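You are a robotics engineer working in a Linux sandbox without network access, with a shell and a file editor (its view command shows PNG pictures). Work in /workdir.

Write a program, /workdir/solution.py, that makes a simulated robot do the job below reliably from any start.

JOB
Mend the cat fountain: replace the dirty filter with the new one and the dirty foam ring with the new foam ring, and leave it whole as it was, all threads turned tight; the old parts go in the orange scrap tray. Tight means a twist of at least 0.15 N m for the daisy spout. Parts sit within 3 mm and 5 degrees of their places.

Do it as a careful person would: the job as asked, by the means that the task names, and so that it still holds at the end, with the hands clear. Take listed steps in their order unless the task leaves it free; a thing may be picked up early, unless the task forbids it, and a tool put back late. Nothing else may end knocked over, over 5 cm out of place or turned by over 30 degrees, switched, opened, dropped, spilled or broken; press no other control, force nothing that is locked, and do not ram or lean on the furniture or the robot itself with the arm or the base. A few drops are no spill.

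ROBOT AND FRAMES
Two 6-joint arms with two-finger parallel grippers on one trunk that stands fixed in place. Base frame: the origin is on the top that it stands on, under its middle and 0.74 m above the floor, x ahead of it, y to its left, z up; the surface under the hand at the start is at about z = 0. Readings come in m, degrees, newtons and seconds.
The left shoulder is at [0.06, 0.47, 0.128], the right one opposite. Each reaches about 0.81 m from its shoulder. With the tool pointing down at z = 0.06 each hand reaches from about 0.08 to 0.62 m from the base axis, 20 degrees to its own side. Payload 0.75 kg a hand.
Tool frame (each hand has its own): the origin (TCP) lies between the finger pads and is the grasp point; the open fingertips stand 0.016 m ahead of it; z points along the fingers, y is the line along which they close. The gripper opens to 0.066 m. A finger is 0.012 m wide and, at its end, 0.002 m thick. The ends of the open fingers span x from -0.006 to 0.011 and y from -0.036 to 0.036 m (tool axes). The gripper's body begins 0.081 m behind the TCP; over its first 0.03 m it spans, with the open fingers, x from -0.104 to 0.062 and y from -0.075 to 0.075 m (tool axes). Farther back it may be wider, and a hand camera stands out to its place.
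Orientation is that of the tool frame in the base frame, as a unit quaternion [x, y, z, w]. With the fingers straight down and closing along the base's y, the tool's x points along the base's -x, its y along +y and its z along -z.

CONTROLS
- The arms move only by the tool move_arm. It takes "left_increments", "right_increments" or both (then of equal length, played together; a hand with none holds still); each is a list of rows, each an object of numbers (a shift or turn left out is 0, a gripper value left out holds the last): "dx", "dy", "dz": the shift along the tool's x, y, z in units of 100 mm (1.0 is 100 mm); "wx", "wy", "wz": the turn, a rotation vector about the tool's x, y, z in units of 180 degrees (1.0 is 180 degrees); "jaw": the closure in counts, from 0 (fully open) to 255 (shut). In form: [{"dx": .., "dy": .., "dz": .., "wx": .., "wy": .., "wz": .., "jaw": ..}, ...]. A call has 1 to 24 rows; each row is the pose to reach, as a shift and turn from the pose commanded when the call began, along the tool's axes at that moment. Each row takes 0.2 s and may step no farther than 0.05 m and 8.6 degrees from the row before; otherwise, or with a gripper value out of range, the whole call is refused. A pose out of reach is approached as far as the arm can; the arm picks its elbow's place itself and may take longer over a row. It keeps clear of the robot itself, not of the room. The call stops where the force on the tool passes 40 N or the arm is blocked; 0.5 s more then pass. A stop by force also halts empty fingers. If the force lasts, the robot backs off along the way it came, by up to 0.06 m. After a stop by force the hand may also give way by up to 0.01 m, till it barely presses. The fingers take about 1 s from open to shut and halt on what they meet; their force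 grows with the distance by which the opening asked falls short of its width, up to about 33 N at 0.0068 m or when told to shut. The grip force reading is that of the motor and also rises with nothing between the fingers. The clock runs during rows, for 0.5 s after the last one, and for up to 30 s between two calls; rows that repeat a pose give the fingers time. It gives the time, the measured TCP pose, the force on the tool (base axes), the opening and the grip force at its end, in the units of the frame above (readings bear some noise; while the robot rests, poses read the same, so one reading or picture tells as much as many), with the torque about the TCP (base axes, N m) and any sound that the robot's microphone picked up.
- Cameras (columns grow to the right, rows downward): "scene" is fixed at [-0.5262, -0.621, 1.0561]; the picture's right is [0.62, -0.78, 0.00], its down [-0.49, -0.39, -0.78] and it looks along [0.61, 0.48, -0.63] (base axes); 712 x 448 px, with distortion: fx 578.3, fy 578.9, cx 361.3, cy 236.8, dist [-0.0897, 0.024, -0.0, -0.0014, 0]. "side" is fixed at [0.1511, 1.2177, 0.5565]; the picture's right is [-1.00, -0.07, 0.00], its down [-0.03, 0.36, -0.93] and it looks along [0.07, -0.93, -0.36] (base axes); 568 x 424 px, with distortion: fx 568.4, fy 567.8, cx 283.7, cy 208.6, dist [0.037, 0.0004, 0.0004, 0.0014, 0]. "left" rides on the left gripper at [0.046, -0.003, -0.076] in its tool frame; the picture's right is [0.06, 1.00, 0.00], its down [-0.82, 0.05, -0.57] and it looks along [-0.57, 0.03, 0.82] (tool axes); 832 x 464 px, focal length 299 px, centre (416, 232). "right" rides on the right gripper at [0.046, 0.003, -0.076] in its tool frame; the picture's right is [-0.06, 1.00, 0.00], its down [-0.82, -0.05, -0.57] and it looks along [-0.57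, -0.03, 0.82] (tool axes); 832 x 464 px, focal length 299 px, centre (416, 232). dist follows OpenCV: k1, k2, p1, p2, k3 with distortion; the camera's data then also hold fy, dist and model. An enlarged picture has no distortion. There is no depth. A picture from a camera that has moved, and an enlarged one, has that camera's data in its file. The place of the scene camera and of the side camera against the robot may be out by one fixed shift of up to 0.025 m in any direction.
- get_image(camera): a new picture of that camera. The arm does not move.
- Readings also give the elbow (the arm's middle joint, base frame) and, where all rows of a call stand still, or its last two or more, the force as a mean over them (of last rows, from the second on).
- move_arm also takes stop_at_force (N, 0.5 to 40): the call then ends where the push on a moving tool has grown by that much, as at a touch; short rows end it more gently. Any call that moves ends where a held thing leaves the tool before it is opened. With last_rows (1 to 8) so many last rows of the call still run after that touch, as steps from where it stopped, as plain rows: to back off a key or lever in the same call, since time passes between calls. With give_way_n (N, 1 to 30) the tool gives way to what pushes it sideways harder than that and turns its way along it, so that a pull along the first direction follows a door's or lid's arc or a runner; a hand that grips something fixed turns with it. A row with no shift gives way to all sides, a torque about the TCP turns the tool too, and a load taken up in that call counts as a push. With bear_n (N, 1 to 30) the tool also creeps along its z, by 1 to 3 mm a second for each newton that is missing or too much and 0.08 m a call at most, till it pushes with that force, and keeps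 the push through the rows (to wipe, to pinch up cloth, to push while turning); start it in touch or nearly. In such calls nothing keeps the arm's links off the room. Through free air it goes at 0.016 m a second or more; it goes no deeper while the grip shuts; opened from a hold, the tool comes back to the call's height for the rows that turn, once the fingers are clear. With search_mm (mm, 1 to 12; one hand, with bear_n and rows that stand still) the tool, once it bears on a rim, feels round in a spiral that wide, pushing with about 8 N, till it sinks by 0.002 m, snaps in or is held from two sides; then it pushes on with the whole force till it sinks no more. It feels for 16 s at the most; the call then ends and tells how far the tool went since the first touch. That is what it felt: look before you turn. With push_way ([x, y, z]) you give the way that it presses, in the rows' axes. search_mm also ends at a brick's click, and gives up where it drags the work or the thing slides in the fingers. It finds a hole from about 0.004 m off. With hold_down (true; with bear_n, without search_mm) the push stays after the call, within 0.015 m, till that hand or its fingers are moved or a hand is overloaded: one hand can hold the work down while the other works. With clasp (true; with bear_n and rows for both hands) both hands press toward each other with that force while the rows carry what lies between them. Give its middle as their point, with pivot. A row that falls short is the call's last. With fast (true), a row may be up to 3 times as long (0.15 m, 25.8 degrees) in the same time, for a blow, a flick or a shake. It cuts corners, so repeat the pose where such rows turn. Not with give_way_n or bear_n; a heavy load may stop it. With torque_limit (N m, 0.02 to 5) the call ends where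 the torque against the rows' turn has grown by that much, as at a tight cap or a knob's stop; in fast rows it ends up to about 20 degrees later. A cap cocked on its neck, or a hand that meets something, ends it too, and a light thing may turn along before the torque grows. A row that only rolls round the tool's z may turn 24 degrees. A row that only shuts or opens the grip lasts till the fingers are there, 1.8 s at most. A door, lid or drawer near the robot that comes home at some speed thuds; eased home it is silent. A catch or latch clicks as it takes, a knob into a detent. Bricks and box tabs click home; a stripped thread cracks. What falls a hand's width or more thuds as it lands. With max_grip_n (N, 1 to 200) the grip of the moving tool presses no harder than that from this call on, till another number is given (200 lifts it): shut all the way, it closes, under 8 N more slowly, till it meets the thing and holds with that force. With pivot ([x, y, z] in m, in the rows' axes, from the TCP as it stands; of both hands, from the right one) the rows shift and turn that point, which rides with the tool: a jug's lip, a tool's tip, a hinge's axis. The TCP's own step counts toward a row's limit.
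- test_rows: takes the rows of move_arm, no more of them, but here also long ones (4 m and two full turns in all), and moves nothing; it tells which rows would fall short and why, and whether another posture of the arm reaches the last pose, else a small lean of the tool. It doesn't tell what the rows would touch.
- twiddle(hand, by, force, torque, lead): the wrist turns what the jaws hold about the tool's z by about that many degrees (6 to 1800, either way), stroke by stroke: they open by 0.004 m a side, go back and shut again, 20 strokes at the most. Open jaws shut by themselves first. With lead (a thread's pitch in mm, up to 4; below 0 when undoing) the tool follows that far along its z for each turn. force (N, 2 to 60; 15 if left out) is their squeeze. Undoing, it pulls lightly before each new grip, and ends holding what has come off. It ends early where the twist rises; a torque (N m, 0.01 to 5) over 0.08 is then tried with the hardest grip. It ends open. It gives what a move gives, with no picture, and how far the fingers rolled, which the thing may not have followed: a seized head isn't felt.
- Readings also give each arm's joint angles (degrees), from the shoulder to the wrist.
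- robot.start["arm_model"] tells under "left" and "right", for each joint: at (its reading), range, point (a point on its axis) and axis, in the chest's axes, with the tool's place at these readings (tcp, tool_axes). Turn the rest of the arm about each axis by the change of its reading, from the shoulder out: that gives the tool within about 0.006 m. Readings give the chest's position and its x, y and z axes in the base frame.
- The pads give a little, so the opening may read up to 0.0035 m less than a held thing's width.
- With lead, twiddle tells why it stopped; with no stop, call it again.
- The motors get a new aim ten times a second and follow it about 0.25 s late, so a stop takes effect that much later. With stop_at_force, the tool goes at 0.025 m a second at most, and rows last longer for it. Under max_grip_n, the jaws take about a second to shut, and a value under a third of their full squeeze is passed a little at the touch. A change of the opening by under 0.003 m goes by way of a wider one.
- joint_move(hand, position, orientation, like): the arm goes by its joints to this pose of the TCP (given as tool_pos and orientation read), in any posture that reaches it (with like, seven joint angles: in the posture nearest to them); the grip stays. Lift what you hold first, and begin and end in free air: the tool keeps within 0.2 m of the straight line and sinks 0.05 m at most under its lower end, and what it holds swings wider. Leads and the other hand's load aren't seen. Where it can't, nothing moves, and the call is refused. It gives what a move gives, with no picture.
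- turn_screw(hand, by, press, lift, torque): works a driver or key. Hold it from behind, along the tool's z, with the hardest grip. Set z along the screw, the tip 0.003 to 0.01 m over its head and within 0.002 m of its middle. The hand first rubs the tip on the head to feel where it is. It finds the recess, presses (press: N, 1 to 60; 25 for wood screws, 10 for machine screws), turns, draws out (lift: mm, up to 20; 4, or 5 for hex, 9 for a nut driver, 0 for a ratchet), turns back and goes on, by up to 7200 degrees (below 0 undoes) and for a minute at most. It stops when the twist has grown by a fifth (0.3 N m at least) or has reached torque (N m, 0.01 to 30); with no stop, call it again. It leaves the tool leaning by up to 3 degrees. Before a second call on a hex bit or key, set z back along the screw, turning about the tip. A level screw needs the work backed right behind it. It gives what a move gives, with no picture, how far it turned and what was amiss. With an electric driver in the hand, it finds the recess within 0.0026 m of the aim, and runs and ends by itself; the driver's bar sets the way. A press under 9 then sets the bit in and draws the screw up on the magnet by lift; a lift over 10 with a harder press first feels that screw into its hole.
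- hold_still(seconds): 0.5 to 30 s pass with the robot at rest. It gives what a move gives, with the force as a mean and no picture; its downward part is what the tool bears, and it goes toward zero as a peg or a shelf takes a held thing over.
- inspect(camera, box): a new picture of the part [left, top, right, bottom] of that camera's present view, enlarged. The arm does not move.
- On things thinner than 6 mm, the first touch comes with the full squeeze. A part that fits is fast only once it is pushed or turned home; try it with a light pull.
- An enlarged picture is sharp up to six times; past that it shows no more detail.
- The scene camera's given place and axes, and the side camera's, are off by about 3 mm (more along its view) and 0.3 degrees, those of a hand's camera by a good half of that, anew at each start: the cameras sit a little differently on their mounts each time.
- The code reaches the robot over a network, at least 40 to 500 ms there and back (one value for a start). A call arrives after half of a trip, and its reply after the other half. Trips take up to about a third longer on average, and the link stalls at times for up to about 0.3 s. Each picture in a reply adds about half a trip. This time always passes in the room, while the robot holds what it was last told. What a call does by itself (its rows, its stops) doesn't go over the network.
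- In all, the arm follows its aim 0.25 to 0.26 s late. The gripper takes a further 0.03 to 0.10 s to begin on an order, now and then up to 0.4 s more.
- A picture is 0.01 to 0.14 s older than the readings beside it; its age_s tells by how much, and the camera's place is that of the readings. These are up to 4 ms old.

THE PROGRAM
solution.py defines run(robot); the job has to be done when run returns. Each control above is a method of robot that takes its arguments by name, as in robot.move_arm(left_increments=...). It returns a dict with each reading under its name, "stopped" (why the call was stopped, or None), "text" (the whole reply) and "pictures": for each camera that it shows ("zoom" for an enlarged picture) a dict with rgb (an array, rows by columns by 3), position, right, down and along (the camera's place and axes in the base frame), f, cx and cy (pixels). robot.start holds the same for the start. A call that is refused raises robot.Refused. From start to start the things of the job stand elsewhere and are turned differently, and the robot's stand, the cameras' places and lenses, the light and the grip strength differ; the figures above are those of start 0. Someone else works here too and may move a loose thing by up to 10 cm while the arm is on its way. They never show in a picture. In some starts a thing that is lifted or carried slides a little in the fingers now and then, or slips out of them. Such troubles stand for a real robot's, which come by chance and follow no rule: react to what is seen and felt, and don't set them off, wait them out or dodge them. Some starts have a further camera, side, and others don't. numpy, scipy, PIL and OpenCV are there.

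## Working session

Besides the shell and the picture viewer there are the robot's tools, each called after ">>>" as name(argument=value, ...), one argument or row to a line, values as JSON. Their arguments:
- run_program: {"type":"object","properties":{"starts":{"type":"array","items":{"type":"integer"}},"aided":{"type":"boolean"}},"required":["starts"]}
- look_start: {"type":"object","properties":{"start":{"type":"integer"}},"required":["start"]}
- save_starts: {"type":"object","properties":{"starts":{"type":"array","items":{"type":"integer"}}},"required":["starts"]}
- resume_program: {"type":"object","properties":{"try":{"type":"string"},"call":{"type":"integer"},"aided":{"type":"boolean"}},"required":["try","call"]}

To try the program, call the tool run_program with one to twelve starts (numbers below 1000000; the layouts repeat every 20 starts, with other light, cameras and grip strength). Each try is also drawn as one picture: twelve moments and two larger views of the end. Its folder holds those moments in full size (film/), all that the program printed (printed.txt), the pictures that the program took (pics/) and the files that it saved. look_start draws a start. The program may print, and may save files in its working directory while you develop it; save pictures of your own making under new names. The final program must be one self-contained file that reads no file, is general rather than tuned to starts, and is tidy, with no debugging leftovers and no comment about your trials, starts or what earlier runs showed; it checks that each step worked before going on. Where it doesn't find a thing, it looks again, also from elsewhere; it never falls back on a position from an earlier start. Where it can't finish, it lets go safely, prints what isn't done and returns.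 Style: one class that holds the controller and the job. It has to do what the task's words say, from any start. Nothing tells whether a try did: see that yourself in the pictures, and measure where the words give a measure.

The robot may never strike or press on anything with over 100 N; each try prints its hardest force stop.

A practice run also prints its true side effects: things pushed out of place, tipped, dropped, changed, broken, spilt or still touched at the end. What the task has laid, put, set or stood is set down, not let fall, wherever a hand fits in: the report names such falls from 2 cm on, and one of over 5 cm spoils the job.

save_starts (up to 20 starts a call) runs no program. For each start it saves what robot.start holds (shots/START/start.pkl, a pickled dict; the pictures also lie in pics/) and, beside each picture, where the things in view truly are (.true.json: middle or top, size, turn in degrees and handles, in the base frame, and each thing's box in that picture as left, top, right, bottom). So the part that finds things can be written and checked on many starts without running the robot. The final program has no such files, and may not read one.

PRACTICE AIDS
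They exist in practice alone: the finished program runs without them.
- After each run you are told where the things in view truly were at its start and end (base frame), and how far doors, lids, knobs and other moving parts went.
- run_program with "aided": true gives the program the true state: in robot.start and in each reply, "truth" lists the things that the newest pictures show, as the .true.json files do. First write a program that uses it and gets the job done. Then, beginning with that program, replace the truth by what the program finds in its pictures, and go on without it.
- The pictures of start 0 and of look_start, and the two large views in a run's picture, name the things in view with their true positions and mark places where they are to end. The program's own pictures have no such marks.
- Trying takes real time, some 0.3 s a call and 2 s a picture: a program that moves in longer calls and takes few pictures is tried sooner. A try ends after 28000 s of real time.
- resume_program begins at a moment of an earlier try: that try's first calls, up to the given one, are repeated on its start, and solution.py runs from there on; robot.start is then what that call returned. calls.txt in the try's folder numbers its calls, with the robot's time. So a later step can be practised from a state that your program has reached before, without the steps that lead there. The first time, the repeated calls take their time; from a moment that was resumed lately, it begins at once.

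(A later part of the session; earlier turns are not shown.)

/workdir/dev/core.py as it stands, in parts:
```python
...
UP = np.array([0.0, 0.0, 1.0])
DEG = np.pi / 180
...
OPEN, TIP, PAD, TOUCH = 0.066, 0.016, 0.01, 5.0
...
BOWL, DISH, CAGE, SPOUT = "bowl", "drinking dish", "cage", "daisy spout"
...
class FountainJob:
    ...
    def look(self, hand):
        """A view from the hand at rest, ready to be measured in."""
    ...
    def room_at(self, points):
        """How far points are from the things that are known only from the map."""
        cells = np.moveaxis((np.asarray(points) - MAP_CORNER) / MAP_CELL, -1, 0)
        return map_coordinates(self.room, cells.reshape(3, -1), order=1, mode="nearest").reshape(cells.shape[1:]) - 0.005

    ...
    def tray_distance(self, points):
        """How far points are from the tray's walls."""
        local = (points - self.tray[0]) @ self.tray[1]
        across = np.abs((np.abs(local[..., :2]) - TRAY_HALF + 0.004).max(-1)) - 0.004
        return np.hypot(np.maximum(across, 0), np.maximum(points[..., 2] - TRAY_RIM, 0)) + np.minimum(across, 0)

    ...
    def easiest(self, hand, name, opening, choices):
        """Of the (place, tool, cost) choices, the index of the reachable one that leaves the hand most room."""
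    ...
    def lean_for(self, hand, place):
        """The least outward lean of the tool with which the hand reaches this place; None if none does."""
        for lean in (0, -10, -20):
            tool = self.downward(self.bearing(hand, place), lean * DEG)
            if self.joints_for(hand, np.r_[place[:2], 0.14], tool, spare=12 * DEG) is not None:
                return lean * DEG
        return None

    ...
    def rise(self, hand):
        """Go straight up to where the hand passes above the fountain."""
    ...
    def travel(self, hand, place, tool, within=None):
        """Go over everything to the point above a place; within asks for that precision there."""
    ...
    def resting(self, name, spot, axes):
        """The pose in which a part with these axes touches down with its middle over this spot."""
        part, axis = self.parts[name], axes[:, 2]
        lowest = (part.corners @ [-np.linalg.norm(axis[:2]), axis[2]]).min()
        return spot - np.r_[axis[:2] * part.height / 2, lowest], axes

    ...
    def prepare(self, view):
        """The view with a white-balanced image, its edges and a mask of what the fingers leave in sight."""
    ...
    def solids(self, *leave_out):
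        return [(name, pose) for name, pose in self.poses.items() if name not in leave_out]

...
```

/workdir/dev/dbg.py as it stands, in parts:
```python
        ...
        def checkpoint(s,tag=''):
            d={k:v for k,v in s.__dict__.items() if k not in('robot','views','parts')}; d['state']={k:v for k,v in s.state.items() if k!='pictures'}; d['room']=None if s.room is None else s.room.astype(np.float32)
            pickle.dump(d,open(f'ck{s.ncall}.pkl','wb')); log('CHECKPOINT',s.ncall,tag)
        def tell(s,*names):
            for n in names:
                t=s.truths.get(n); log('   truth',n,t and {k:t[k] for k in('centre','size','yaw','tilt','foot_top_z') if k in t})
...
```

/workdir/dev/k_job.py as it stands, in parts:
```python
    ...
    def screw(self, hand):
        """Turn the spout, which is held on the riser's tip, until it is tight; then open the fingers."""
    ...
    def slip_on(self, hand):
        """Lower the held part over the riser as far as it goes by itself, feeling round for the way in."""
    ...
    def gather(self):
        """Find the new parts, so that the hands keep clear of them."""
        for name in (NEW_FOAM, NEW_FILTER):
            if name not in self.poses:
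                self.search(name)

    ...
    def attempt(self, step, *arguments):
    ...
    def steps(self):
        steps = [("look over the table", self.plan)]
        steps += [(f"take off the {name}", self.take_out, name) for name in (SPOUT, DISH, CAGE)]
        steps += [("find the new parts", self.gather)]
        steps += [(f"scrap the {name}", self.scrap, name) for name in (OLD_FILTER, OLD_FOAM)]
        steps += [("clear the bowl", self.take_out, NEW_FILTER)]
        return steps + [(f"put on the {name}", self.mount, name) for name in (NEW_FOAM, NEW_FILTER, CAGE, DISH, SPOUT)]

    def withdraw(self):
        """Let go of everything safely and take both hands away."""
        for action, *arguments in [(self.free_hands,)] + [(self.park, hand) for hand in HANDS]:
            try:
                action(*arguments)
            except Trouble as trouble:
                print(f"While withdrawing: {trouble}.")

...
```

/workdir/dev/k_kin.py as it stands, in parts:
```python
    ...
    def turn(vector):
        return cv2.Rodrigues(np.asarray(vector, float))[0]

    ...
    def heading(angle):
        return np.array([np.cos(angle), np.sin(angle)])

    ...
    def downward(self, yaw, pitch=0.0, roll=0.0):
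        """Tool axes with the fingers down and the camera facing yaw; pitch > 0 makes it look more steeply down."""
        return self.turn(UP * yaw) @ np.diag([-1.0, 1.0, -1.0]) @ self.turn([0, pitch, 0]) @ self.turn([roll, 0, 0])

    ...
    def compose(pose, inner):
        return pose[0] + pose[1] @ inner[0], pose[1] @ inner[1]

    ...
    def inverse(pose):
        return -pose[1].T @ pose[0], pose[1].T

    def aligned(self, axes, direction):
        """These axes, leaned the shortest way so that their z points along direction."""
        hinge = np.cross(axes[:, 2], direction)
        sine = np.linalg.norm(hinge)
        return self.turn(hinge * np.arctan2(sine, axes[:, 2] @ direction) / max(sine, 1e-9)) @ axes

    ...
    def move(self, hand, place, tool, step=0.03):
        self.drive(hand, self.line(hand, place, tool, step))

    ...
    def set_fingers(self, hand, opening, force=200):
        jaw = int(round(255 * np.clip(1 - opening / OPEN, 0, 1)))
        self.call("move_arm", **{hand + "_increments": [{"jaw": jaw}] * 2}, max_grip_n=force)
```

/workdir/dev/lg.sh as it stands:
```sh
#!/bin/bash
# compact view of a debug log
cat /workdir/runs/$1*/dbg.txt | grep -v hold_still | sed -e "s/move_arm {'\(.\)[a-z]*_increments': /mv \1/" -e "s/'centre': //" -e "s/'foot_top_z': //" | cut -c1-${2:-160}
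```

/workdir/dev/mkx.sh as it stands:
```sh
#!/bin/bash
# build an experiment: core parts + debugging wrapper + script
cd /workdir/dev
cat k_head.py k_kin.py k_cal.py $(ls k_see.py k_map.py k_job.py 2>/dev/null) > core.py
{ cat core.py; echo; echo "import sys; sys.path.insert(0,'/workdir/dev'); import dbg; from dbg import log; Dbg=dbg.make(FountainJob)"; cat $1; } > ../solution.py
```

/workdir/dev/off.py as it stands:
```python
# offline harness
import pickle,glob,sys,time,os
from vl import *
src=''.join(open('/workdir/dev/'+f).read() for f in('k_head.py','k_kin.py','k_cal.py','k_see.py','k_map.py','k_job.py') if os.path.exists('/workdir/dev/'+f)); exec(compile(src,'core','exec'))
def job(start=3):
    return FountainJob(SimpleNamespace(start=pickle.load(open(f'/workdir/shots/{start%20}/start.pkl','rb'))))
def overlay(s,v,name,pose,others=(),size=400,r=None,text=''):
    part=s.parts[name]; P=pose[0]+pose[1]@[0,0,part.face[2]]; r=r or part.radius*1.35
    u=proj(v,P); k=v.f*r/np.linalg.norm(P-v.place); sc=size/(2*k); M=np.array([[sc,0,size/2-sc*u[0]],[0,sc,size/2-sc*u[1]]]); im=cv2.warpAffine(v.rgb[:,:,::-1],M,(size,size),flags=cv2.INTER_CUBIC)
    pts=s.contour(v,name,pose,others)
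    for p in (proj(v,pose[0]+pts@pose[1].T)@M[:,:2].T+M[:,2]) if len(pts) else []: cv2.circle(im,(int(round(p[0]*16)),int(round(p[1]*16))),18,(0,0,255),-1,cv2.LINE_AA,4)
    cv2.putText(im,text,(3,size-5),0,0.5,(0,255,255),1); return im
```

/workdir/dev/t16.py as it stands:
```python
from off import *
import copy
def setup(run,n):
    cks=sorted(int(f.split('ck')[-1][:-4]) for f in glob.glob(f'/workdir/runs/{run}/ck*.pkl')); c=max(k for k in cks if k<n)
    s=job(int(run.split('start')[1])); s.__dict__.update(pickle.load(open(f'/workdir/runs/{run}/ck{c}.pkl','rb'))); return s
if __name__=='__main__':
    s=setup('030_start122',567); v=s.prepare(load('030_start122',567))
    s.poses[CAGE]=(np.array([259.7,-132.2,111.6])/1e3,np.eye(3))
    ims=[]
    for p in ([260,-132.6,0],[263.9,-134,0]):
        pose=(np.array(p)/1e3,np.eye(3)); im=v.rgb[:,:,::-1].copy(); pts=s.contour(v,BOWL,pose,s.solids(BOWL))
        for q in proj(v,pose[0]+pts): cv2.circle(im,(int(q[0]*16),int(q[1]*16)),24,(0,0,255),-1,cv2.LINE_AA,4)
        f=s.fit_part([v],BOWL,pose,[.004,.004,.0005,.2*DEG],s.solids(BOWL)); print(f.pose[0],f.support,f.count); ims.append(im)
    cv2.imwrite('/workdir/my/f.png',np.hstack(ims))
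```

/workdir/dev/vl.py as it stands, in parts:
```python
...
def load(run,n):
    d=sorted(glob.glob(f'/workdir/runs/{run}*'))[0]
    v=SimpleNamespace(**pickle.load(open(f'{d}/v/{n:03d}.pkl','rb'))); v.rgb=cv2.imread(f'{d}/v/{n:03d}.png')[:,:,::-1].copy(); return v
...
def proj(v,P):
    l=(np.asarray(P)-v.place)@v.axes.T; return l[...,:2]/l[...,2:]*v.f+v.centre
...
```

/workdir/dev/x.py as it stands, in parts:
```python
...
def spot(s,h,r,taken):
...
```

```bash
cd /workdir/dev; for r in 026 027 028 029; do echo == $r; grep -E "^(@|  %)" /workdir/runs/${r}_start116/dbg.txt | cut -c1-170 | awk 'NR<=6 || NR%6==0' | head -14; done; echo; ./lg.sh 033_start216 170 | awk '/^@ STEP 8/{p=1} p' | grep -E "^(@|  ~ see True new foam)" | head; ls /workdir/runs/033_start216/v | tail -4; ls x*.py
```

```text
== 026
== 027
@ resumed /workdir/runs/025_start116/ck423.pkl
@  open t794 bowl [0.247, 0.188, 0.047] 0 -56.0 ring [0.197, 0.114, 0.017] 7 -78.0 r 89 z 17 az -68 inhand [ 4. -2. 12.] z28.6 Fz 5.1 gap 66.1 0.0
@  0 up t798 bowl [0.251, 0.189, 0.047] 0 -60.0 ring [0.196, 0.12, 0.017] 7 -83.0 r 88 z 17 az -69 inhand [2. 0. 8.] z25.2 Fz -7.9 gap 50.3 19.9
@  0 held t802 bowl [0.253, 0.188, 0.047] 0 -60.0 ring [0.198, 0.118, 0.017] 7 -83.0 r 89 z 17 az -68 inhand [-2. -1. 11.] z28.3 Fz -2.5 gap 50.4 13.3
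@  0 open t804 bowl [0.253, 0.188, 0.047] 0 -60.0 ring [0.198, 0.118, 0.017] 7 -82.0 r 89 z 17 az -68 inhand [-2. -1. 12.] z28.8 Fz -4.0 gap 62.0 0.1
@  1 up t814 bowl [0.255, 0.186, 0.047] 0 -61.0 ring [0.199, 0.117, 0.017] 7 -83.0 r 89 z 17 az -68 inhand [ 2. -1. 15.] z32.1 Fz -12.0 gap 50.1 18.4
@  3 up t853 bowl [0.262, 0.179, 0.047] 0 -60.0 ring [0.207, 0.109, 0.017] 7 -82.0 r 89 z 17 az -68 inhand [ 2. -1. 16.] z33.1 Fz -13.7 gap 50.4 18.8
@  5 up t891 bowl [0.271, 0.171, 0.047] 0 -60.0 ring [0.215, 0.101, 0.017] 7 -83.0 r 90 z 17 az -69 inhand [ 3. -1. 20.] z36.9 Fz -7.2 gap 50.1 10.6
@  7 up t933 bowl [0.274, 0.168, 0.049] 1 -61.0 ring [0.218, 0.098, 0.02] 6 -83.0 r 90 z 18 az -68 inhand [ 3. -0. 15.] z34.6 Fz -14.9 gap 49.8 30.1
@  9 up t960 bowl [0.274, 0.161, 0.048] 1 -60.0 ring [0.218, 0.091, 0.019] 7 -83.0 r 90 z 18 az -69 inhand [ 3. -2. 12.] z31.2 Fz -11.7 gap 49.7 31.1
== 028
@ resumed /workdir/runs/025_start116/ck423.pkl
@  start t747 bowl [0.247, 0.188, 0.047] 0 -56.0 ring [0.197, 0.114, 0.017] 7 -78.0 r 89 z 17 az -68 inhand [-123.  122.  107.] z136.8 Fz -5.5 gap 66.1 0.0
@  down t779 bowl [0.247, 0.188, 0.047] 0 -56.0 ring [0.197, 0.114, 0.017] 7 -78.0 r 89 z 17 az -68 inhand [  1. -42.  17.] z34.1 Fz 5.2 gap 11.3 0.1
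@  open 0.018 t782 bowl [0.247, 0.188, 0.047] 0 -56.0 ring [0.197, 0.114, 0.017] 7 -78.0 r 89 z 17 az -68 inhand [  1. -42.  17.] z33.5 Fz -0.1 gap 18.7 0.2
@  held t786 bowl [0.247, 0.187, 0.047] 0 -56.0 ring [0.197, 0.114, 0.017] 7 -78.0 r 88 z 17 az -68 inhand [  4. -41.  13.] z30.2 Fz 7.0 gap 17.4 0.1
@  open 0.022 t789 bowl [0.247, 0.188, 0.047] 0 -56.0 ring [0.197, 0.114, 0.017] 7 -78.0 r 89 z 17 az -68 inhand [  4. -41.  15.] z31.4 Fz 16.3 gap 19.0 0.1
@  open 0.034 t825 bowl [0.246, 0.186, 0.047] 0 -55.0 ring [0.197, 0.112, 0.017] 8 -77.0 r 89 z 17 az -69 inhand [ 22. -40.  21.] z37.9 Fz 0.1 gap 28.5 0.0
@  held t865 bowl [0.247, 0.186, 0.047] 0 -55.0 ring [0.197, 0.112, 0.017] 7 -77.0 r 89 z 17 az -69 inhand [ 24. -39.  20.] z37.9 Fz 20.2 gap 29.0 0.0
== 029
@ resumed /workdir/runs/025_start116/ck423.pkl
@  start t747 bowl [0.247, 0.188, 0.047] 0 -56.0 ring [0.197, 0.114, 0.017] 7 -78.0 r 89 z 17 az -68 inhand [-123.  122.  107.] z136.8 Fz -5.6 gap 66.1 0.0
@  down t851 bowl [0.247, 0.188, 0.047] 0 -56.0 ring [0.197, 0.114, 0.017] 7 -78.0 r 89 z 17 az -68 inhand [ 2. -2. 51.] z67.8 Fz 5.4 gap 30.0 0.1
@  shut t853 bowl [0.247, 0.188, 0.047] 0 -56.0 ring [0.197, 0.114, 0.017] 7 -78.0 r 89 z 17 az -68 inhand [ 2. -2. 50.] z66.5 Fz 7.6 gap 7.2 30.3
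@  up t860 bowl [0.245, 0.186, 0.056] 7 -56.0 ring [0.194, 0.11, 0.037] 1 -78.0 r 92 z 28 az -68 inhand [ 3. -6. 50.] z87.1 Fz -7.4 gap 8.0 30.8
@  out t863 bowl [0.239, 0.174, 0.055] 6 -56.0 ring [0.187, 0.099, 0.033] 2 -79.0 r 91 z 25 az -69 inhand [ 3. -6. 50.] z83.6 Fz -10.7 gap 7.8 31.4
@  held t906 bowl [0.242, 0.173, 0.051] 3 -55.0 ring [0.192, 0.098, 0.025] 5 -77.0 r 90 z 21 az -69 inhand [ 4. -3. 50.] z75.1 Fz 19.0 gap 7.1 31.1
@  held t950 bowl [0.241, 0.17, 0.051] 3 -55.0 ring [0.191, 0.095, 0.025] 5 -77.0 r 90 z 21 az -69 inhand [ 4. -3. 42.] z67.2 Fz 3.4 gap 8.1 30.4

@ STEP 8 put on the new foam ring #496 t=730 cpu=63 04:09
  ~ see True new foam ring [201.1 114.5   5.1] lean 8.3 err [ 2.1 -0.5  2.1] true tilt 7 yaw -77.0
  ~ see True new foam ring [202.1 114.9   7.2] lean 8.7 err [ 3.1 -0.1  4.2] true tilt 7 yaw -77.0
  ~ see True new foam ring [201.9 115.2   7.3] lean 9.0 err [2.9 0.2 4.3] true tilt 7 yaw -77.0
  ~ see True new foam ring [201.9 115.3   7.8] lean 9.2 err [2.9 0.3 4.8] true tilt 7 yaw -77.0
@ TROUBLE in approach #564 Trouble("the new foam ring is stuck fast on the bowl's wall")
@ RETRY
  ~ see True new foam ring [202.  115.1   6.6] lean 8.5 err [3.  0.1 3.6] true tilt 7 yaw -77.0
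@ TROUBLE in approach #573 Trouble("the new foam ring is stuck fast on the bowl's wall")
@ RETRY
627.pkl
627.png
630.pkl
630.png
x.py
x1.py
x10.py
x11.py
x12.py
x13.py
x14.py
x15.py
x16.py
x17.py
x18.py
x19.py
x2.py
x3.py
x4.py
x5.py
x6.py
x7.py
x8.py
x9.py
xlib.py
xw.pygrep: /workdir/runs/026_start116/dbg.txt: No such file or directory
```

```bash
cd /workdir/dev; cat > t32.py <<'EOF'
from t16 import *
run='033_start216'; ims=[]
L=open(f'/workdir/runs/{run}/dbg.txt').read().split('\n'); i=[k for k,l in enumerate(L) if l.startswith('@ STEP 8')][0]
ns=[int(l.split()[0][1:]) for l in L[i:] if ' look ' in l][:6]
s=setup(run,ns[0])
for n in ns:
    v=s.prepare(load(run,n)); P=np.array([.201,.115,.03]); u=proj(v,P); k=v.f*.075/np.linalg.norm(P-v.place); size=450; sc=size/(2*k)
    M=np.array([[sc,0,size/2-sc*u[0]],[0,sc,size/2-sc*u[1]]]); ims.append(cv2.warpAffine(v.rgb[:,:,::-1],M,(size,size),flags=cv2.INTER_CUBIC))
cv2.imwrite('/workdir/my/f.png',np.vstack([np.hstack(ims[:3]),np.hstack(ims[3:6])]))
EOF
python3 t32.py; cat x15.py | head -50
```

```text
def resumed(robot):
    import glob,pickle
    t=robot.start['time_s']
    f=min(open('/workdir/dev/resume.txt').read().split(),key=lambda f:np.abs(np.array(pickle.load(open(f,'rb'))['state']['left_joint angles'])-robot.start['left_joint angles']).sum()+np.abs(np.array(pickle.load(open(f,'rb'))['state']['right_joint angles'])-robot.start['right_joint angles']).sum()+0.05*abs(pickle.load(open(f,'rb'))['state']['time_s']-t))
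    s=Dbg(robot,f); s.__dict__.setdefault('misses',dict.fromkeys(PARTS,0)); s.__dict__.setdefault('eased',{n:[] for n in RINGS}); log('@ resumed',f); return s,None
def rep(s,h,name,tag):
    s.call('get_image',camera=h); b=s.truths['cat fountain']; r=s.truths[name]; d=np.array(r['centre'])-b['centre']; p,R=s.pose(h)
    log('@ ',tag,'t%.0f'%s.state['time_s'],'bowl',b['centre'],b.get('tilt'),b.get('yaw'),'ring',r['centre'],r.get('tilt'),r.get('yaw'),'r %.0f z %.0f az %.0f'%(np.hypot(*d[:2])*1e3,d[2]*1e3+47,np.degrees(s.angle_of(d))-b['yaw']),'inhand',(R.T@(r['centre']-p)*1e3).round(),'z%.1f'%(p[2]*1e3),'Fz',s.state[h+'_ft_force'][2],'gap %.1f'%(s.gap(h)*1e3),s.state[h+'_gripper_force'])
    return np.array(r['centre'])
def run(robot):
    s,_=resumed(robot); h='left'
    name=[n for n in (NEW_FOAM,NEW_FILTER) if s.caught(n)][0]
    bowl=s.poses[BOWL][0]; toward=s.angle_of(s.poses[name][0]-bowl)
    s.set_fingers(h,OPEN)
    place,tool=s.easiest(h,BOWL,0.03,[(bowl+UP*0.1,s.downward(toward+side*DEG),0) for side in (-90,-70,70,90)])
    s.travel(h,place,tool); v=s.look(h); s.see([v],BOWL,None,0.04); s.see([v],name,s.poses[name][0],0.04); rep(s,h,name,'before')
    place=s.poses[BOWL][0]+UP*0.1
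    s.set_fingers(h,0.03); s.settle(h,place+UP*0.02,tool); s.glide(h,place,tool,stride=0.008); s.set_fingers(h,0,8)
    H=[]
    for i in range(40):
        s.call('hold_still',seconds=8 if s.poses[name][0][2]<0.055 else 3)
        s.see([s.look(h)],name,s.poses[name][0],0.04); rep(s,h,name,'steady %d est %.1f'%(i,s.poses[name][0][2]*1e3)); H.append(s.poses[name][0][2])
        if H[-1]>0.061 or (len(H)>5 and H[-1]<H[-6]+0.001): break
    s.set_fingers(h,0.03); s.rise(h); s.set_fingers(h,OPEN); rep(s,h,name,'off')
    toward=s.angle_of(s.poses[name][0]-s.poses[BOWL][0]); tilt=s.aligned(np.eye(3),s.poses[name][1][:,2])
    ch=[(*s.grasp_pose(name,tilt@s.downward(toward+(base+d)*DEG)),0) for base in (90,-90) for d in (-15,15)]
    place,tool=s.easiest(h,name,s.opening_for(name),ch)
    views=s.view_grasp(h,name,place,tool); s.set_fingers(h,s.opening_for(name))
    s.settle(h,s.grasp_pose(name,tool)[0]+UP*0.03,tool); s.see(views+[s.look(h)],name,s.poses[name][0])
    for i in range(14):
        place=s.grasp_pose(name,tool)[0]-UP*0.006
        s.settle(h,place,tool)
        s.set_fingers(h,0,33); rep(s,h,name,'closed %d'%i)
        st=s.send(h,[q+s.arms[h].bias for q in s.line(h,s.pose(h)[0]+UP*0.011,tool,0.001,False)])
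        rep(s,h,name,'pulled %d %s'%(i,st and st[:60]))
        s.see([s.look(h)],name,s.poses[name][0],0.04)
        if s.poses[name][0][2]>0.0705 and s.grips(h,name): break
        s.set_fingers(h,s.opening_for(name)); s.see([s.look(h)],name,s.poses[name][0],0.04)
    s.move(h,s.pose(h)[0]+UP*0.03,tool); rep(s,h,name,'end')
```

View /workdir/my/f.png

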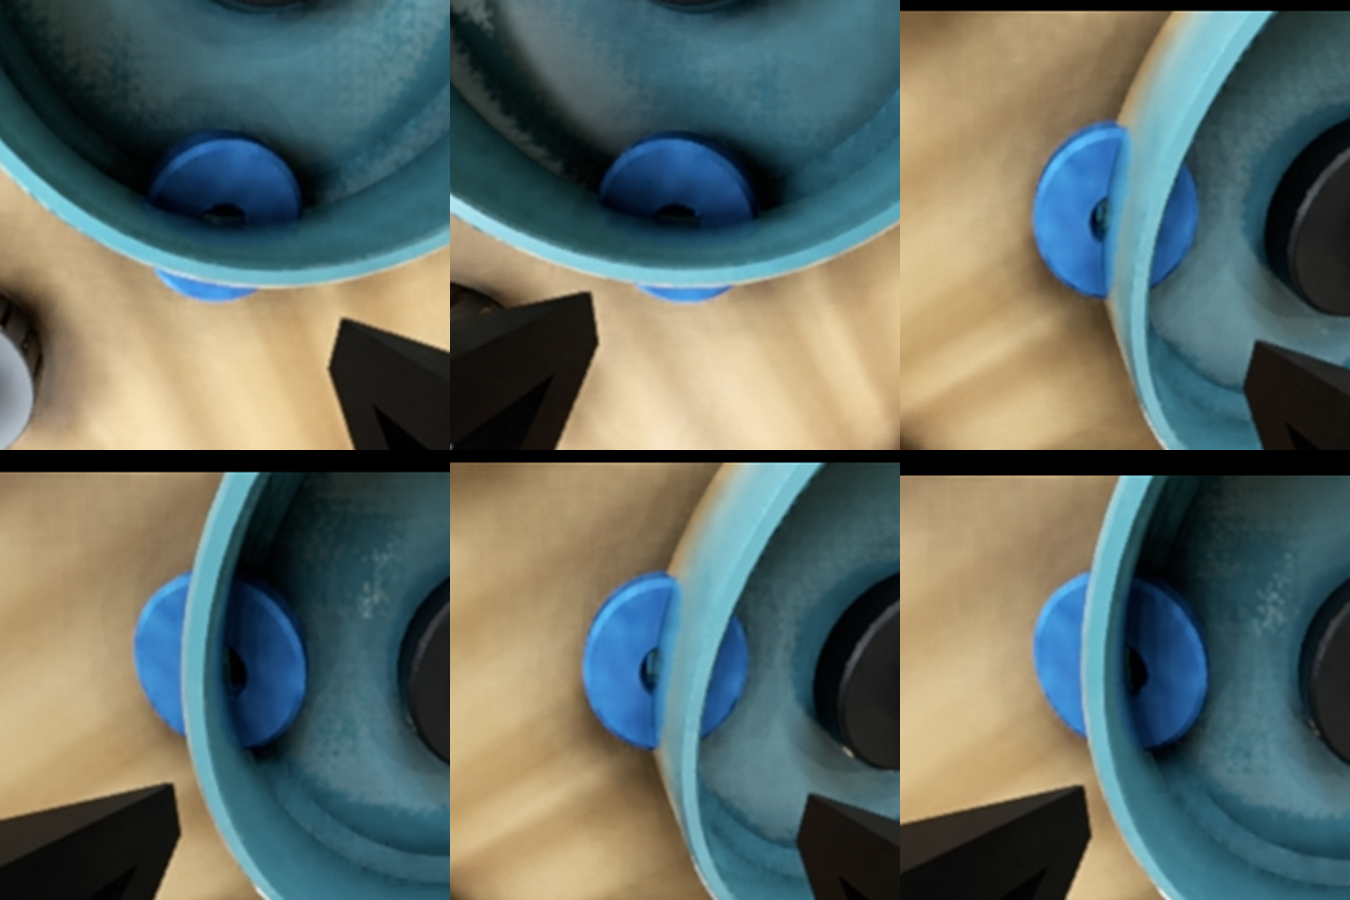

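```bash
cd /workdir/dev; cat > x20.py <<'EOF'
def run(robot):
    import traceback
    s=Dbg(robot); st=s.steps(); rng=np.random.default_rng(int(abs(robot.start['left_tool_pos'][0])*1e5))
    try:
        for what,step,*args in st[:2]: s.attempt(step,*args)
        s.gather(); s.checkpoint('open'); home=s.poses[SPOUT][0].copy(); h=s.main
        hand=s.attempt(s.fetch,SPOUT,s.poses[BOWL][0])
        for k in range(3):
            for _ in range(200):
                a=rng.uniform(0,6.28); spot=home*[1,1,0]+np.r_[s.heading(a)*rng.uniform(.05,.1),0]
                if s.room_at(spot[None])[0]>.05 and all(np.linalg.norm((p[0]-spot)[:2])>s.parts[n].radius+.055 for n,p in s.solids(SPOUT)) and s.lean_for(h,spot) is not None and (s.tray is None or s.tray_distance(spot[None])[0]>.06): break
            arm=s.arms[h]; lean=(35,50,20)[k]*DEG
            ch=[(*s.compose(s.resting(SPOUT,spot,s.turn(UP*y)@s.turn([0,lean,0])@arm.in_hand[1].T@s.aligned(arm.in_hand[1],arm.in_hand[1][:,2])),s.inverse(arm.in_hand)),rng.uniform(0,3)) for y in np.arange(0,360,20)*DEG]
            ch=[(*s.compose(s.resting(SPOUT,spot,s.downward(y,lean)@arm.in_hand[1]),s.inverse(arm.in_hand)),rng.uniform(0,3)) for y in np.arange(0,360,20)*DEG]
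            p,R,_=ch[s.easiest(h,SPOUT,OPEN,ch)]
            log('@ TOPPLE',k,f'#{s.ncall}',spot)
            s.travel(h,p,R); s.move(h,p+UP*(.012,.02,.03)[k],R); arm.holds=None; s.set_fingers(h,OPEN); s.rise(h)
            s.poses[SPOUT]=(home,np.eye(3)); s.look(h); s.tell(SPOUT); s.checkpoint('toppled')
            hand=s.attempt(s.fetch,SPOUT,s.poses[BOWL][0]); log('@ FETCHED',f'#{s.ncall}'); s.tell(SPOUT)
        s.slip_on(h); s.stack.append(SPOUT); s.arms[h].holds=None; s.screw(h); s.rise(h); s.withdraw()
    except Exception: log('@ FAILED',traceback.format_exc())
EOF
./mkx.sh x20.py; python3 -c "import core"
```

```text
(no output)
```

>>> run_program(
  starts=[2,4,6,10,11,14,19,13],
  aided=true,
)

```text
start 2: the program ran to its end; ended at 1205 s after 695 calls; force stops 0; side effects: none; picture: runs/042_start2/film.png
truly, at the start (base frame, m): cat fountain middle [0.257, -0.133, 0.047], turned 51.0 degrees; new foam ring middle [0.139, -0.084, 0.009], turned 96.0 degrees; new filter middle [0.146, -0.185, 0.007], turned 96.0 degrees; drinking dish middle [0.257, -0.133, 0.084], turned 51.0 degrees; daisy spout middle [0.257, -0.133, 0.111], turned 51.0 degrees; orange scrap tray top [0.119, 0.163, 0.004], turned -160.0 degrees
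truly, at the end (base frame, m): cat fountain middle [0.256, -0.136, 0.047], turned 49.0 degrees; new foam ring middle [0.139, -0.084, 0.009], turned 96.0 degrees; new filter middle [0.145, -0.186, 0.007], turned 97.0 degrees; drinking dish middle [0.256, -0.136, 0.084], turned 49.0 degrees; daisy spout middle [0.256, -0.136, 0.111], turned -178.0 degrees; orange scrap tray top [0.119, 0.163, 0.004], turned -160.0 degrees; orange scrap tray middle [0.119, 0.163, 0.013], turned -160.0 degrees

start 4: the program ran to its end; ended at 1398 s after 881 calls; force stops 0; side effects: none; picture: runs/042_start4/film.png
truly, at the start (base frame, m): cat fountain middle [0.279, 0.091, 0.047], turned -132.0 degrees; new foam ring middle [0.138, 0.267, 0.009], turned 177.0 degrees; new filter middle [0.231, 0.272, 0.007], turned -105.0 degrees; drinking dish middle [0.279, 0.091, 0.084], turned -132.0 degrees; daisy spout middle [0.279, 0.091, 0.111], turned -132.0 degrees; orange scrap tray top [0.21, -0.26, 0.004], turned -90.0 degrees; leaflet middle [0.561, 0.075, 0.133], turned -85.0 degrees; orange scrap tray middle [0.21, -0.26, 0.013], turned -90.0 degrees
truly, at the end (base frame, m): cat fountain middle [0.27, 0.097, 0.047], turned -134.0 degrees; new foam ring middle [0.138, 0.267, 0.009], turned 177.0 degrees; new filter middle [0.231, 0.272, 0.007], turned -105.0 degrees; drinking dish middle [0.27, 0.097, 0.084], turned -134.0 degrees; daisy spout middle [0.27, 0.097, 0.111], turned -158.0 degrees; orange scrap tray top [0.21, -0.26, 0.004], turned -90.0 degrees; orange scrap tray middle [0.21, -0.26, 0.013], turned -90.0 degrees; watering can middle [0.59, -0.46, 0.106], turned -90.0 degrees; small scrubbing brush middle [0.579, 0.503,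 0.042], turned -75.0 degrees
Trying again: the left hand met something (the end of its reach).

start 6: the program ran to its end; ended at 1107 s after 710 calls; force stops 0; side effects: none; picture: runs/042_start6/film.png
truly, at the start (base frame, m): cat fountain middle [0.195, 0.025, 0.047], turned -37.0 degrees; new foam ring middle [0.126, 0.18, 0.009], turned -112.0 degrees; new filter middle [0.156, 0.236, 0.007], turned -89.0 degrees; drinking dish middle [0.195, 0.025, 0.084], turned -37.0 degrees; daisy spout middle [0.195, 0.025, 0.111], turned -37.0 degrees; orange scrap tray top [0.21, -0.26, 0.004], turned -90.0 degrees; leaflet middle [0.486, -0.015, 0.133], turned -77.0 degrees; orange scrap tray middle [0.21, -0.26, 0.013], turned -90.0 degrees
truly, at the end (base frame, m): cat fountain middle [0.185, 0.03, 0.047], turned -41.0 degrees; new foam ring middle [0.126, 0.18, 0.009], turned -112.0 degrees; new filter middle [0.156, 0.236, 0.007], turned -89.0 degrees; drinking dish middle [0.184, 0.03, 0.084], turned -41.0 degrees; daisy spout middle [0.185, 0.03, 0.111], turned -44.0 degrees; orange scrap tray top [0.21, -0.26, 0.004], turned -90.0 degrees; orange scrap tray middle [0.21, -0.26, 0.013], turned -90.0 degrees; watering can middle [0.59, -0.46, 0.106], turned -90.0 degrees; small scrubbing brush middle [0.579, 0.503, 0.042], turned -75.0 degrees

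start 10: the program ran to its end; ended at 1133 s after 774 calls; force stops 0; side effects: fount daisy is still touched; picture: runs/042_start10/film.png
truly, at the start (base frame, m): cat fountain middle [0.328, -0.033, 0.047], turned -101.0 degrees; new foam ring middle [0.192, 0.166, 0.009], turned -98.0 degrees; new filter middle [0.205, 0.265, 0.007], turned -98.0 degrees; drinking dish middle [0.328, -0.033, 0.084], turned -101.0 degrees; daisy spout middle [0.328, -0.033, 0.111], turned -101.0 degrees; orange scrap tray top [0.26, -0.26, 0.004], turned -90.0 degrees; orange scrap tray middle [0.26, -0.26, 0.013], turned -90.0 degrees; leaflet middle [0.593, 0.085, 0.133], turned -93.0 degrees
truly, at the end (base frame, m): cat fountain middle [0.323, -0.038, 0.047], turned -97.0 degrees; new foam ring middle [0.192, 0.166, 0.009], turned -98.0 degrees; new filter middle [0.205, 0.265, 0.007], turned -98.0 degrees; drinking dish middle [0.323, -0.039, 0.084], turned -97.0 degrees; daisy spout middle [0.321, -0.041, 0.138], turned -107.0 degrees; orange scrap tray top [0.253, -0.26, 0.004], turned -90.0 degrees; orange scrap tray middle [0.253, -0.26, 0.013], turned -90.0 degrees; leaflet middle [0.593, 0.085, 0.133], turned -93.0 degrees; small scrubbing brush middle [0.629, 0.503, 0.042], turned -75.0 degrees

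start 11: the program ran to its end; ended at 1151 s after 691 calls; force stops 0; side effects: none; picture: runs/042_start11/film.png
truly, at the start (base frame, m): cat fountain middle [0.252, 0.061, 0.047], turned -104.0 degrees; new foam ring middle [0.103, 0.21, 0.009], turned -71.0 degrees; new filter middle [0.171, 0.244, 0.007], turned -86.0 degrees; drinking dish middle [0.252, 0.061, 0.084], turned -104.0 degrees; daisy spout middle [0.252, 0.061, 0.111], turned -104.0 degrees; orange scrap tray top [0.16, -0.26, 0.004], turned -90.0 degrees; leaflet middle [0.507, -0.021, 0.133], turned -83.0 degrees; orange scrap tray middle [0.16, -0.26, 0.013], turned -90.0 degrees; small scrubbing brush middle [0.529, 0.503, 0.042], turned -75.0 degrees
truly, at the end (base frame, m): cat fountain middle [0.253, 0.06, 0.047], turned -99.0 degrees; new foam ring middle [0.103, 0.21, 0.009], turned -71.0 degrees; new filter middle [0.171, 0.244, 0.007], turned -86.0 degrees; drinking dish middle [0.253, 0.06, 0.084], turned -99.0 degrees; daisy spout middle [0.253, 0.06, 0.111], turned 129.0 degrees; orange scrap tray top [0.16, -0.26, 0.004], turned -90.0 degrees; watering can middle [0.54, -0.46, 0.106], turned -90.0 degrees; orange scrap tray middle [0.16, -0.26, 0.013], turned -90.0 degrees; small scrubbing brush middle [0.529, 0.503, 0.042], turned -75.0 degrees
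Trying again: the daisy spout is no longer under the hand.

start 14: the program ran to its end; ended at 874 s after 569 calls; force stops 0; side effects: fount dish is still touched; picture: runs/042_start14/film.png
truly, at the start (base frame, m): cat fountain middle [0.416, 0.06, 0.047], turned -107.0 degrees; new foam ring middle [0.287, 0.198, 0.009], turned -91.0 degrees; new filter middle [0.288, 0.298, 0.007], turned -91.0 degrees; drinking dish middle [0.416, 0.06, 0.084], turned -107.0 degrees; daisy spout middle [0.416, 0.06, 0.111], turned -107.0 degrees; orange scrap tray top [0.31, -0.26, 0.004], turned -90.0 degrees; orange scrap tray middle [0.31, -0.26, 0.013], turned -90.0 degrees; leaflet middle [0.653, 0.101, 0.133], turned -90.0 degrees
truly, at the end (base frame, m): cat fountain middle [0.412, 0.063, 0.047], turned -106.0 degrees; new foam ring middle [0.287, 0.198, 0.009], turned -91.0 degrees; new filter middle [0.288, 0.298, 0.007], turned -91.0 degrees; drinking dish middle [0.411, 0.063, 0.084], turned -104.0 degrees; daisy spout middle [0.507, 0.141, 0.02], turned -144.0 degrees; orange scrap tray top [0.31, -0.26, 0.004], turned -90.0 degrees; leaflet middle [0.653, 0.101, 0.133], turned -90.0 degrees; orange scrap tray middle [0.31, -0.26, 0.013], turned -90.0 degrees
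Trying again: the fingers cannot get round the daisy spout.
Trying again: the fingers cannot get round the daisy spout.
Trying again: the fingers cannot get round the daisy spout.
Trying again: the fingers cannot get round the daisy spout.
Trying again: the fingers cannot get round the daisy spout.
Trying again: the daisy spout is no longer under the hand.
Trying again: the fingers cannot get round the daisy spout.

start 19: the program ran to its end; ended at 928 s after 705 calls; force stops 0; side effects: none; picture: runs/042_start19/film.png
truly, at the start (base frame, m): cat fountain middle [0.197, -0.046, 0.047], turned -110.0 degrees; new foam ring middle [0.298, 0.17, 0.009], turned -101.0 degrees; new filter middle [0.317, 0.268, 0.007], turned -101.0 degrees; drinking dish middle [0.197, -0.046, 0.084], turned -110.0 degrees; daisy spout middle [0.197, -0.046, 0.111], turned -110.0 degrees; orange scrap tray top [0.26, -0.31, 0.004], turned -90.0 degrees; leaflet middle [0.525, 0.069, 0.133], turned -78.0 degrees; orange scrap tray middle [0.26, -0.31, 0.013], turned -90.0 degrees
truly, at the end (base frame, m): cat fountain middle [0.199, -0.046, 0.047], turned -110.0 degrees; new foam ring middle [0.298, 0.17, 0.009], turned -101.0 degrees; new filter middle [0.317, 0.268, 0.007], turned -101.0 degrees; drinking dish middle [0.199, -0.045, 0.084], turned -110.0 degrees; daisy spout middle [0.199, -0.046, 0.111], turned -11.0 degrees; orange scrap tray top [0.26, -0.31, 0.004], turned -90.0 degrees; orange scrap tray middle [0.26, -0.31, 0.013], turned -90.0 degrees; watering can middle [0.64, -0.51, 0.106], turned -90.0 degrees; small scrubbing brush middle [0.629, 0.453, 0.042], turned -75.0 degrees

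start 13: the program ran to its end; ended at 1659 s after 913 calls; force stops 0; side effects: none; picture: runs/042_start13/film.png
truly, at the start (base frame, m): cat fountain middle [0.084, 0.247, 0.047], turned -83.0 degrees; new foam ring middle [0.282, 0.007, 0.009], turned -7.0 degrees; new filter middle [0.134, 0.297, 0.015], turned -58.0 degrees; drinking dish middle [0.084, 0.247, 0.084], turned -83.0 degrees; daisy spout middle [0.084, 0.247, 0.111], turned -83.0 degrees; orange scrap tray top [0.228, -0.109, 0.004], turned -117.0 degrees; watering can middle [0.54, -0.51, 0.106], turned -90.0 degrees; small scrubbing brush middle [0.529, 0.453, 0.042], turned -75.0 degrees; orange scrap tray middle [0.228, -0.109, 0.013], turned -117.0 degrees; leaflet middle [0.48, 0.031, 0.133], turned -99.0 degrees
truly, at the end (base frame, m): cat fountain middle [0.085, 0.247, 0.047], turned -83.0 degrees; new foam ring middle [0.282, 0.007, 0.009], turned -7.0 degrees; new filter middle [0.128, 0.285, 0.035], turned -33.0 degrees; drinking dish middle [0.085, 0.247, 0.084], turned -83.0 degrees; daisy spout middle [0.085, 0.247, 0.111], turned -158.0 degrees; orange scrap tray top [0.228, -0.109, 0.004], turned -117.0 degrees; watering can middle [0.54, -0.51, 0.106], turned -90.0 degrees; small scrubbing brush middle [0.529, 0.453, 0.042], turned -75.0 degrees
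Trying again: the daisy spout is no longer under the hand.
```

```bash
cd /workdir/dev; for d in /workdir/runs/042_start*; do echo "== $(basename $d)"; grep -E "^(@ (TOPPLE|FETCHED|TROUBLE)|   truth daisy|> (pick|search daisy))" $d/dbg.txt | sed -e "s/.*truth daisy spout.*'centre': \(\[[^]]*\]\).*'tilt': \([0-9]*\).*/T\1 \2/" -e 's/> pick.*/p/' -e 's/> search.*/s/' -e 's/@ TOPPLE \(.\).*/\n TOPPLE\1/' -e 's/@ FETCHED/F/' -e "s/@ TROUBLE in \([a-z_]*\) \(#[0-9]*\) Trouble(.\(.\{30\}\).*/!\2 \3/" | tr '\n' ' ' | sed 's/ TOPPLE/\n  TOPPLE/g'; echo; done
```

```text
== 042_start10
p p  
  TOPPLE0 T[0.418, -0.251, 0.02] 68 p s p F #356 T[0.156, -0.101, 0.153] 1  
  TOPPLE1 T[0.497, -0.319, 0.03] 180 p s s p p F #553 T[0.159, -0.103, 0.155] 1  
  TOPPLE2 T[0.356, -0.267, 0.03] 180 p s s p p F #744 T[0.159, -0.101, 0.152] 1 !#774 the daisy spout does not go on 
== 042_start11
p p  
  TOPPLE0 T[0.307, 0.502, 0.02] 68 p s !#249 the daisy spout is no longer u p s p F #365 T[0.281, 0.455, 0.149] 0  
  TOPPLE1 T[0.257, 0.514, 0.019] 69 p s p F #475 T[0.281, 0.454, 0.152] 0  
  TOPPLE2 T[0.337, 0.494, 0.02] 68 p s p F #582 T[0.281, 0.452, 0.151] 2 
== 042_start13
p p  
  TOPPLE0 T[0.282, 0.104, 0.02] 68 p s p F #327 T[0.2, 0.124, 0.151] 0  
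  TOPPLE1 T[0.256, 0.203, 0.03] 180 p s !#376 the daisy spout is no longer u p s s p s p p F #630 T[0.201, 0.12, 0.154] 1  
  TOPPLE2 T[0.287, 0.214, 0.03] 180 p s s p p F #818 T[0.201, 0.121, 0.153] 1 
== 042_start14
p p  
  TOPPLE0 T[0.49, 0.224, 0.02] 68 p s p F #313 T[0.389, 0.233, 0.154] 0  
  TOPPLE1 T[0.507, 0.141, 0.02] 68 p s !#365 the fingers cannot get round t p !#397 the fingers cannot get round t p !#425 the fingers cannot get round t p !#449 the fingers cannot get round t p !#476 the fingers cannot get round t p s !#511 the daisy spout is no longer u p !#545 the fingers cannot get round t p !#569 the fingers cannot get round t 
== 042_start19
p p  
  TOPPLE0 T[0.033, -0.234, 0.02] 68 p s p F #343 T[0.075, -0.166, 0.153] 1  
  TOPPLE1 T[0.027, -0.111, 0.019] 69 p s p F #461 T[0.075, -0.166, 0.151] 0  
  TOPPLE2 T[0.032, -0.117, 0.02] 68 p s p F #593 T[0.075, -0.165, 0.153] 1 
== 042_start2
p p  
  TOPPLE0 T[0.494, -0.175, 0.02] 68 p s p F #316 T[0.414, -0.212, 0.157] 2  
  TOPPLE1 T[0.43, -0.308, 0.03] 180 p s s p p F #498 T[0.41, -0.212, 0.153] 0  
  TOPPLE2 T[0.414, -0.291, 0.02] 68 p s p F #607 T[0.413, -0.214, 0.154] 0 
== 042_start4
p p  
  TOPPLE0 T[0.068, 0.194, 0.02] 68 p s p F #368 T[0.106, 0.13, 0.153] 1  
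  TOPPLE1 T[-0.04, 0.145, 0.03] 180 p s s p s p F #574 T[0.106, 0.13, 0.156] 1  
  TOPPLE2 T[0.095, 0.146, 0.03] 180 p s s p !#746 the left hand met something (t p F #791 T[0.103, 0.119, 0.155] 2 
== 042_start6
p p  
  TOPPLE0 T[0.323, 0.424, 0.02] 68 p s p F #309 T[0.307, 0.481, 0.152] 1  
  TOPPLE1 T[0.33, 0.524, 0.019] 69 p s p F #420 T[0.304, 0.479, 0.149] 0  
  TOPPLE2 T[0.239, 0.521, 0.03] 180 p s s p p F #617 T[0.306, 0.482, 0.151] 1 
```

```bash
cd /workdir/dev; ./lg.sh 042_start14 150 | awk '/^@ TOPPLE 1/{p=1} p' | grep -E "^(@|  easiest|  glide|  ~ see True daisy)" | head -40; ./lg.sh 042_start14 150 | grep -B14 "TROUBLE.*#365 "
```

```text
@ TOPPLE 1 #313 [0.4755 0.2109 0.    ]
  easiest left daisy spout [403. 229.  54.] yaw -230 z [ 0.  0. -1.] crowd 0.00
  easiest left daisy spout [526. 134.  37.] yaw -13 z [ 0.17 -0.04 -0.98] crowd 31.42
  ~ see True daisy spout [484.2 144.3   9.4] lean 67.6 err [-22.8   3.3  34.4] true tilt 68 yaw -144.0
  ~ see True daisy spout [485.4 144.    6.5] lean 65.1 err [-21.6   3.   31.5] true tilt 68 yaw -144.0
  glide False [ 3.3  0.6 34.3]
@ TROUBLE in approach #365 Trouble('the fingers cannot get round the daisy spout')
@ RETRY
  easiest left daisy spout [526. 135.  36.] yaw -192 z [ 0.17 -0.04 -0.98] crowd 31.42
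  ~ see True daisy spout [482.4 143.8  10.8] lean 70.8 err [-24.6   2.8  35.8] true tilt 68 yaw -144.0
  easiest left daisy spout [525. 135.  36.] yaw -192 z [ 0.17 -0.04 -0.98] crowd 30.60
  ~ see True daisy spout [482.3 143.8  11.1] lean 71.5 err [-24.7   2.8  36.1] true tilt 68 yaw -144.0
  ~ see True daisy spout [482.3 143.3  10.8] lean 71.0 err [-24.7   2.3  35.8] true tilt 68 yaw -144.0
  glide False [ 4.   1.6 32.1]
@ TROUBLE in approach #397 Trouble('the fingers cannot get round the daisy spout')
@ RETRY
  easiest left daisy spout [525. 135.  36.] yaw -11 z [ 0.17 -0.03 -0.98] crowd 30.88
  ~ see True daisy spout [483.4 141.8  10. ] lean 67.9 err [-23.6   0.8  35. ] true tilt 68 yaw -144.0
  ~ see True daisy spout [484.8 140.5   6.4] lean 64.7 err [-22.2  -0.5  31.4] true tilt 68 yaw -144.0
  glide False [ 5.9  3.3 27.6]
@ TROUBLE in approach #425 Trouble('the fingers cannot get round the daisy spout')
@ RETRY
  easiest left daisy spout [523. 134.  35.] yaw -189 z [ 0.49 -0.08 -0.87] crowd 29.42
  ~ see True daisy spout [483.6 143.2   7.6] lean 67.9 err [-23.4   2.2  32.6] true tilt 68 yaw -144.0
  ~ see True daisy spout [483.3 142.9   7.1] lean 68.7 err [-23.7   1.9  32.1] true tilt 68 yaw -144.0
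  glide False [ 4.5 -0.1 43.9]
@ TROUBLE in approach #449 Trouble('the fingers cannot get round the daisy spout')
@ RETRY
  easiest left daisy spout [525. 134.  34.] yaw -191 z [ 0.17 -0.03 -0.98] crowd 31.53
  ~ see True daisy spout [482.1 143.4  10.7] lean 71.1 err [-24.9   2.4  35.7] true tilt 68 yaw -144.0
  ~ see True daisy spout [482.  143.3  10.7] lean 71.2 err [-25.    2.3  35.7] true tilt 68 yaw -144.0
  glide False [ 4.8  1.5 30.2]
@ TROUBLE in approach #476 Trouble('the fingers cannot get round the daisy spout')
@ RETRY
  easiest left daisy spout [525. 135.  36.] yaw -11 z [ 0.17 -0.03 -0.98] crowd 30.52
  ~ see True daisy spout [483.5 139.4   8.8] lean 67.1 err [-23.5  -1.6  33.8] true tilt 68 yaw -144.0
  easiest left daisy spout [522. 134.  36.] yaw -8 z [ 0.49 -0.07 -0.87] crowd 32.95
  ~ see True daisy spout [484.7 142.    7.2] lean 65.3 err [-22.3   1.   32.2] true tilt 68 yaw -144.0
@ TROUBLE in approach #511 Trouble('the daisy spout is no longer under the hand')
@ RETRY
#354 t=575 mv l1} p [524.9 132.9 136.2] tilt [ 9.4 -2.3] yaw -13 F [-19.9, 16.7, -6.8] Mz -0.04 gap 65.7 0.0 
#355 t=576 mv l2, 'max_grip_n': 200} p [525.1 132.4 136.5] tilt [ 9.4 -2.3] yaw -13 F [-19.5, 16.6, -6.1] Mz -0.09 gap 65.7 0.0 
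#356 t=579 mv l10} p [525.4 134.1  93.9] tilt [ 9.2 -1.9] yaw -13 F [-5.3, 4.3, -2.9] Mz -0.01 gap 65.7 0.1 
#357 t=581 mv l9} p [526.3 134.8  94.8] tilt [ 9.4 -2.3] yaw -13 F [2.1, -1.4, -3.1] Mz -0.07 gap 65.7 0.0 
#358 t=583 mv l9} p [525.7 135.   95.5] tilt [ 9.7 -2.2] yaw -13 F [9.0, -8.1, 0.0] Mz 0.02 gap 65.7 0.0 
#360 look left
  fit daisy spout 3 1 ('sup 0.59 n 167 like 0.92', [485.4, 144.0, 6.5], '65.1')
  ~ see True daisy spout [485.4 144.    6.5] lean 65.1 err [-21.6   3.   31.5] true tilt 68 yaw -144.0
#361 t=586 mv l2} p [525.  135.4  89. ] tilt [ 9.7 -2.1] yaw -13 F [7.8, -6.6, 5.1] Mz 0.03 gap 65.7 0.0 
#362 t=587 mv l2} p [526.  134.7  84.2] tilt [10.  -2.5] yaw -13 F [3.8, -4.5, 5.1] Mz 0.03 gap 65.7 0.0 
#363 t=588 mv l2} p [526.7 136.2  74.9] tilt [10.  -2.2] yaw -13 F [-0.3, 0.0, 5.2] Mz 0.07 gap 65.7 0.1 
#364 t=589 mv l2} p [529.2 135.8  71.3] tilt [10.7 -2.6] yaw -13 F [7.1, -3.0, 10.8] Mz 0.18 gap 65.6 0.0 
#365 t=590 mv l1} p [529.6 136.   70.8] tilt [10.8 -2.5] yaw -13 F [4.1, -2.7, -1.5] Mz 0.01 gap 66.0 0.0 
  glide False [ 3.3  0.6 34.3]
@ TROUBLE in approach #365 Trouble('the fingers cannot get round the daisy spout')
```

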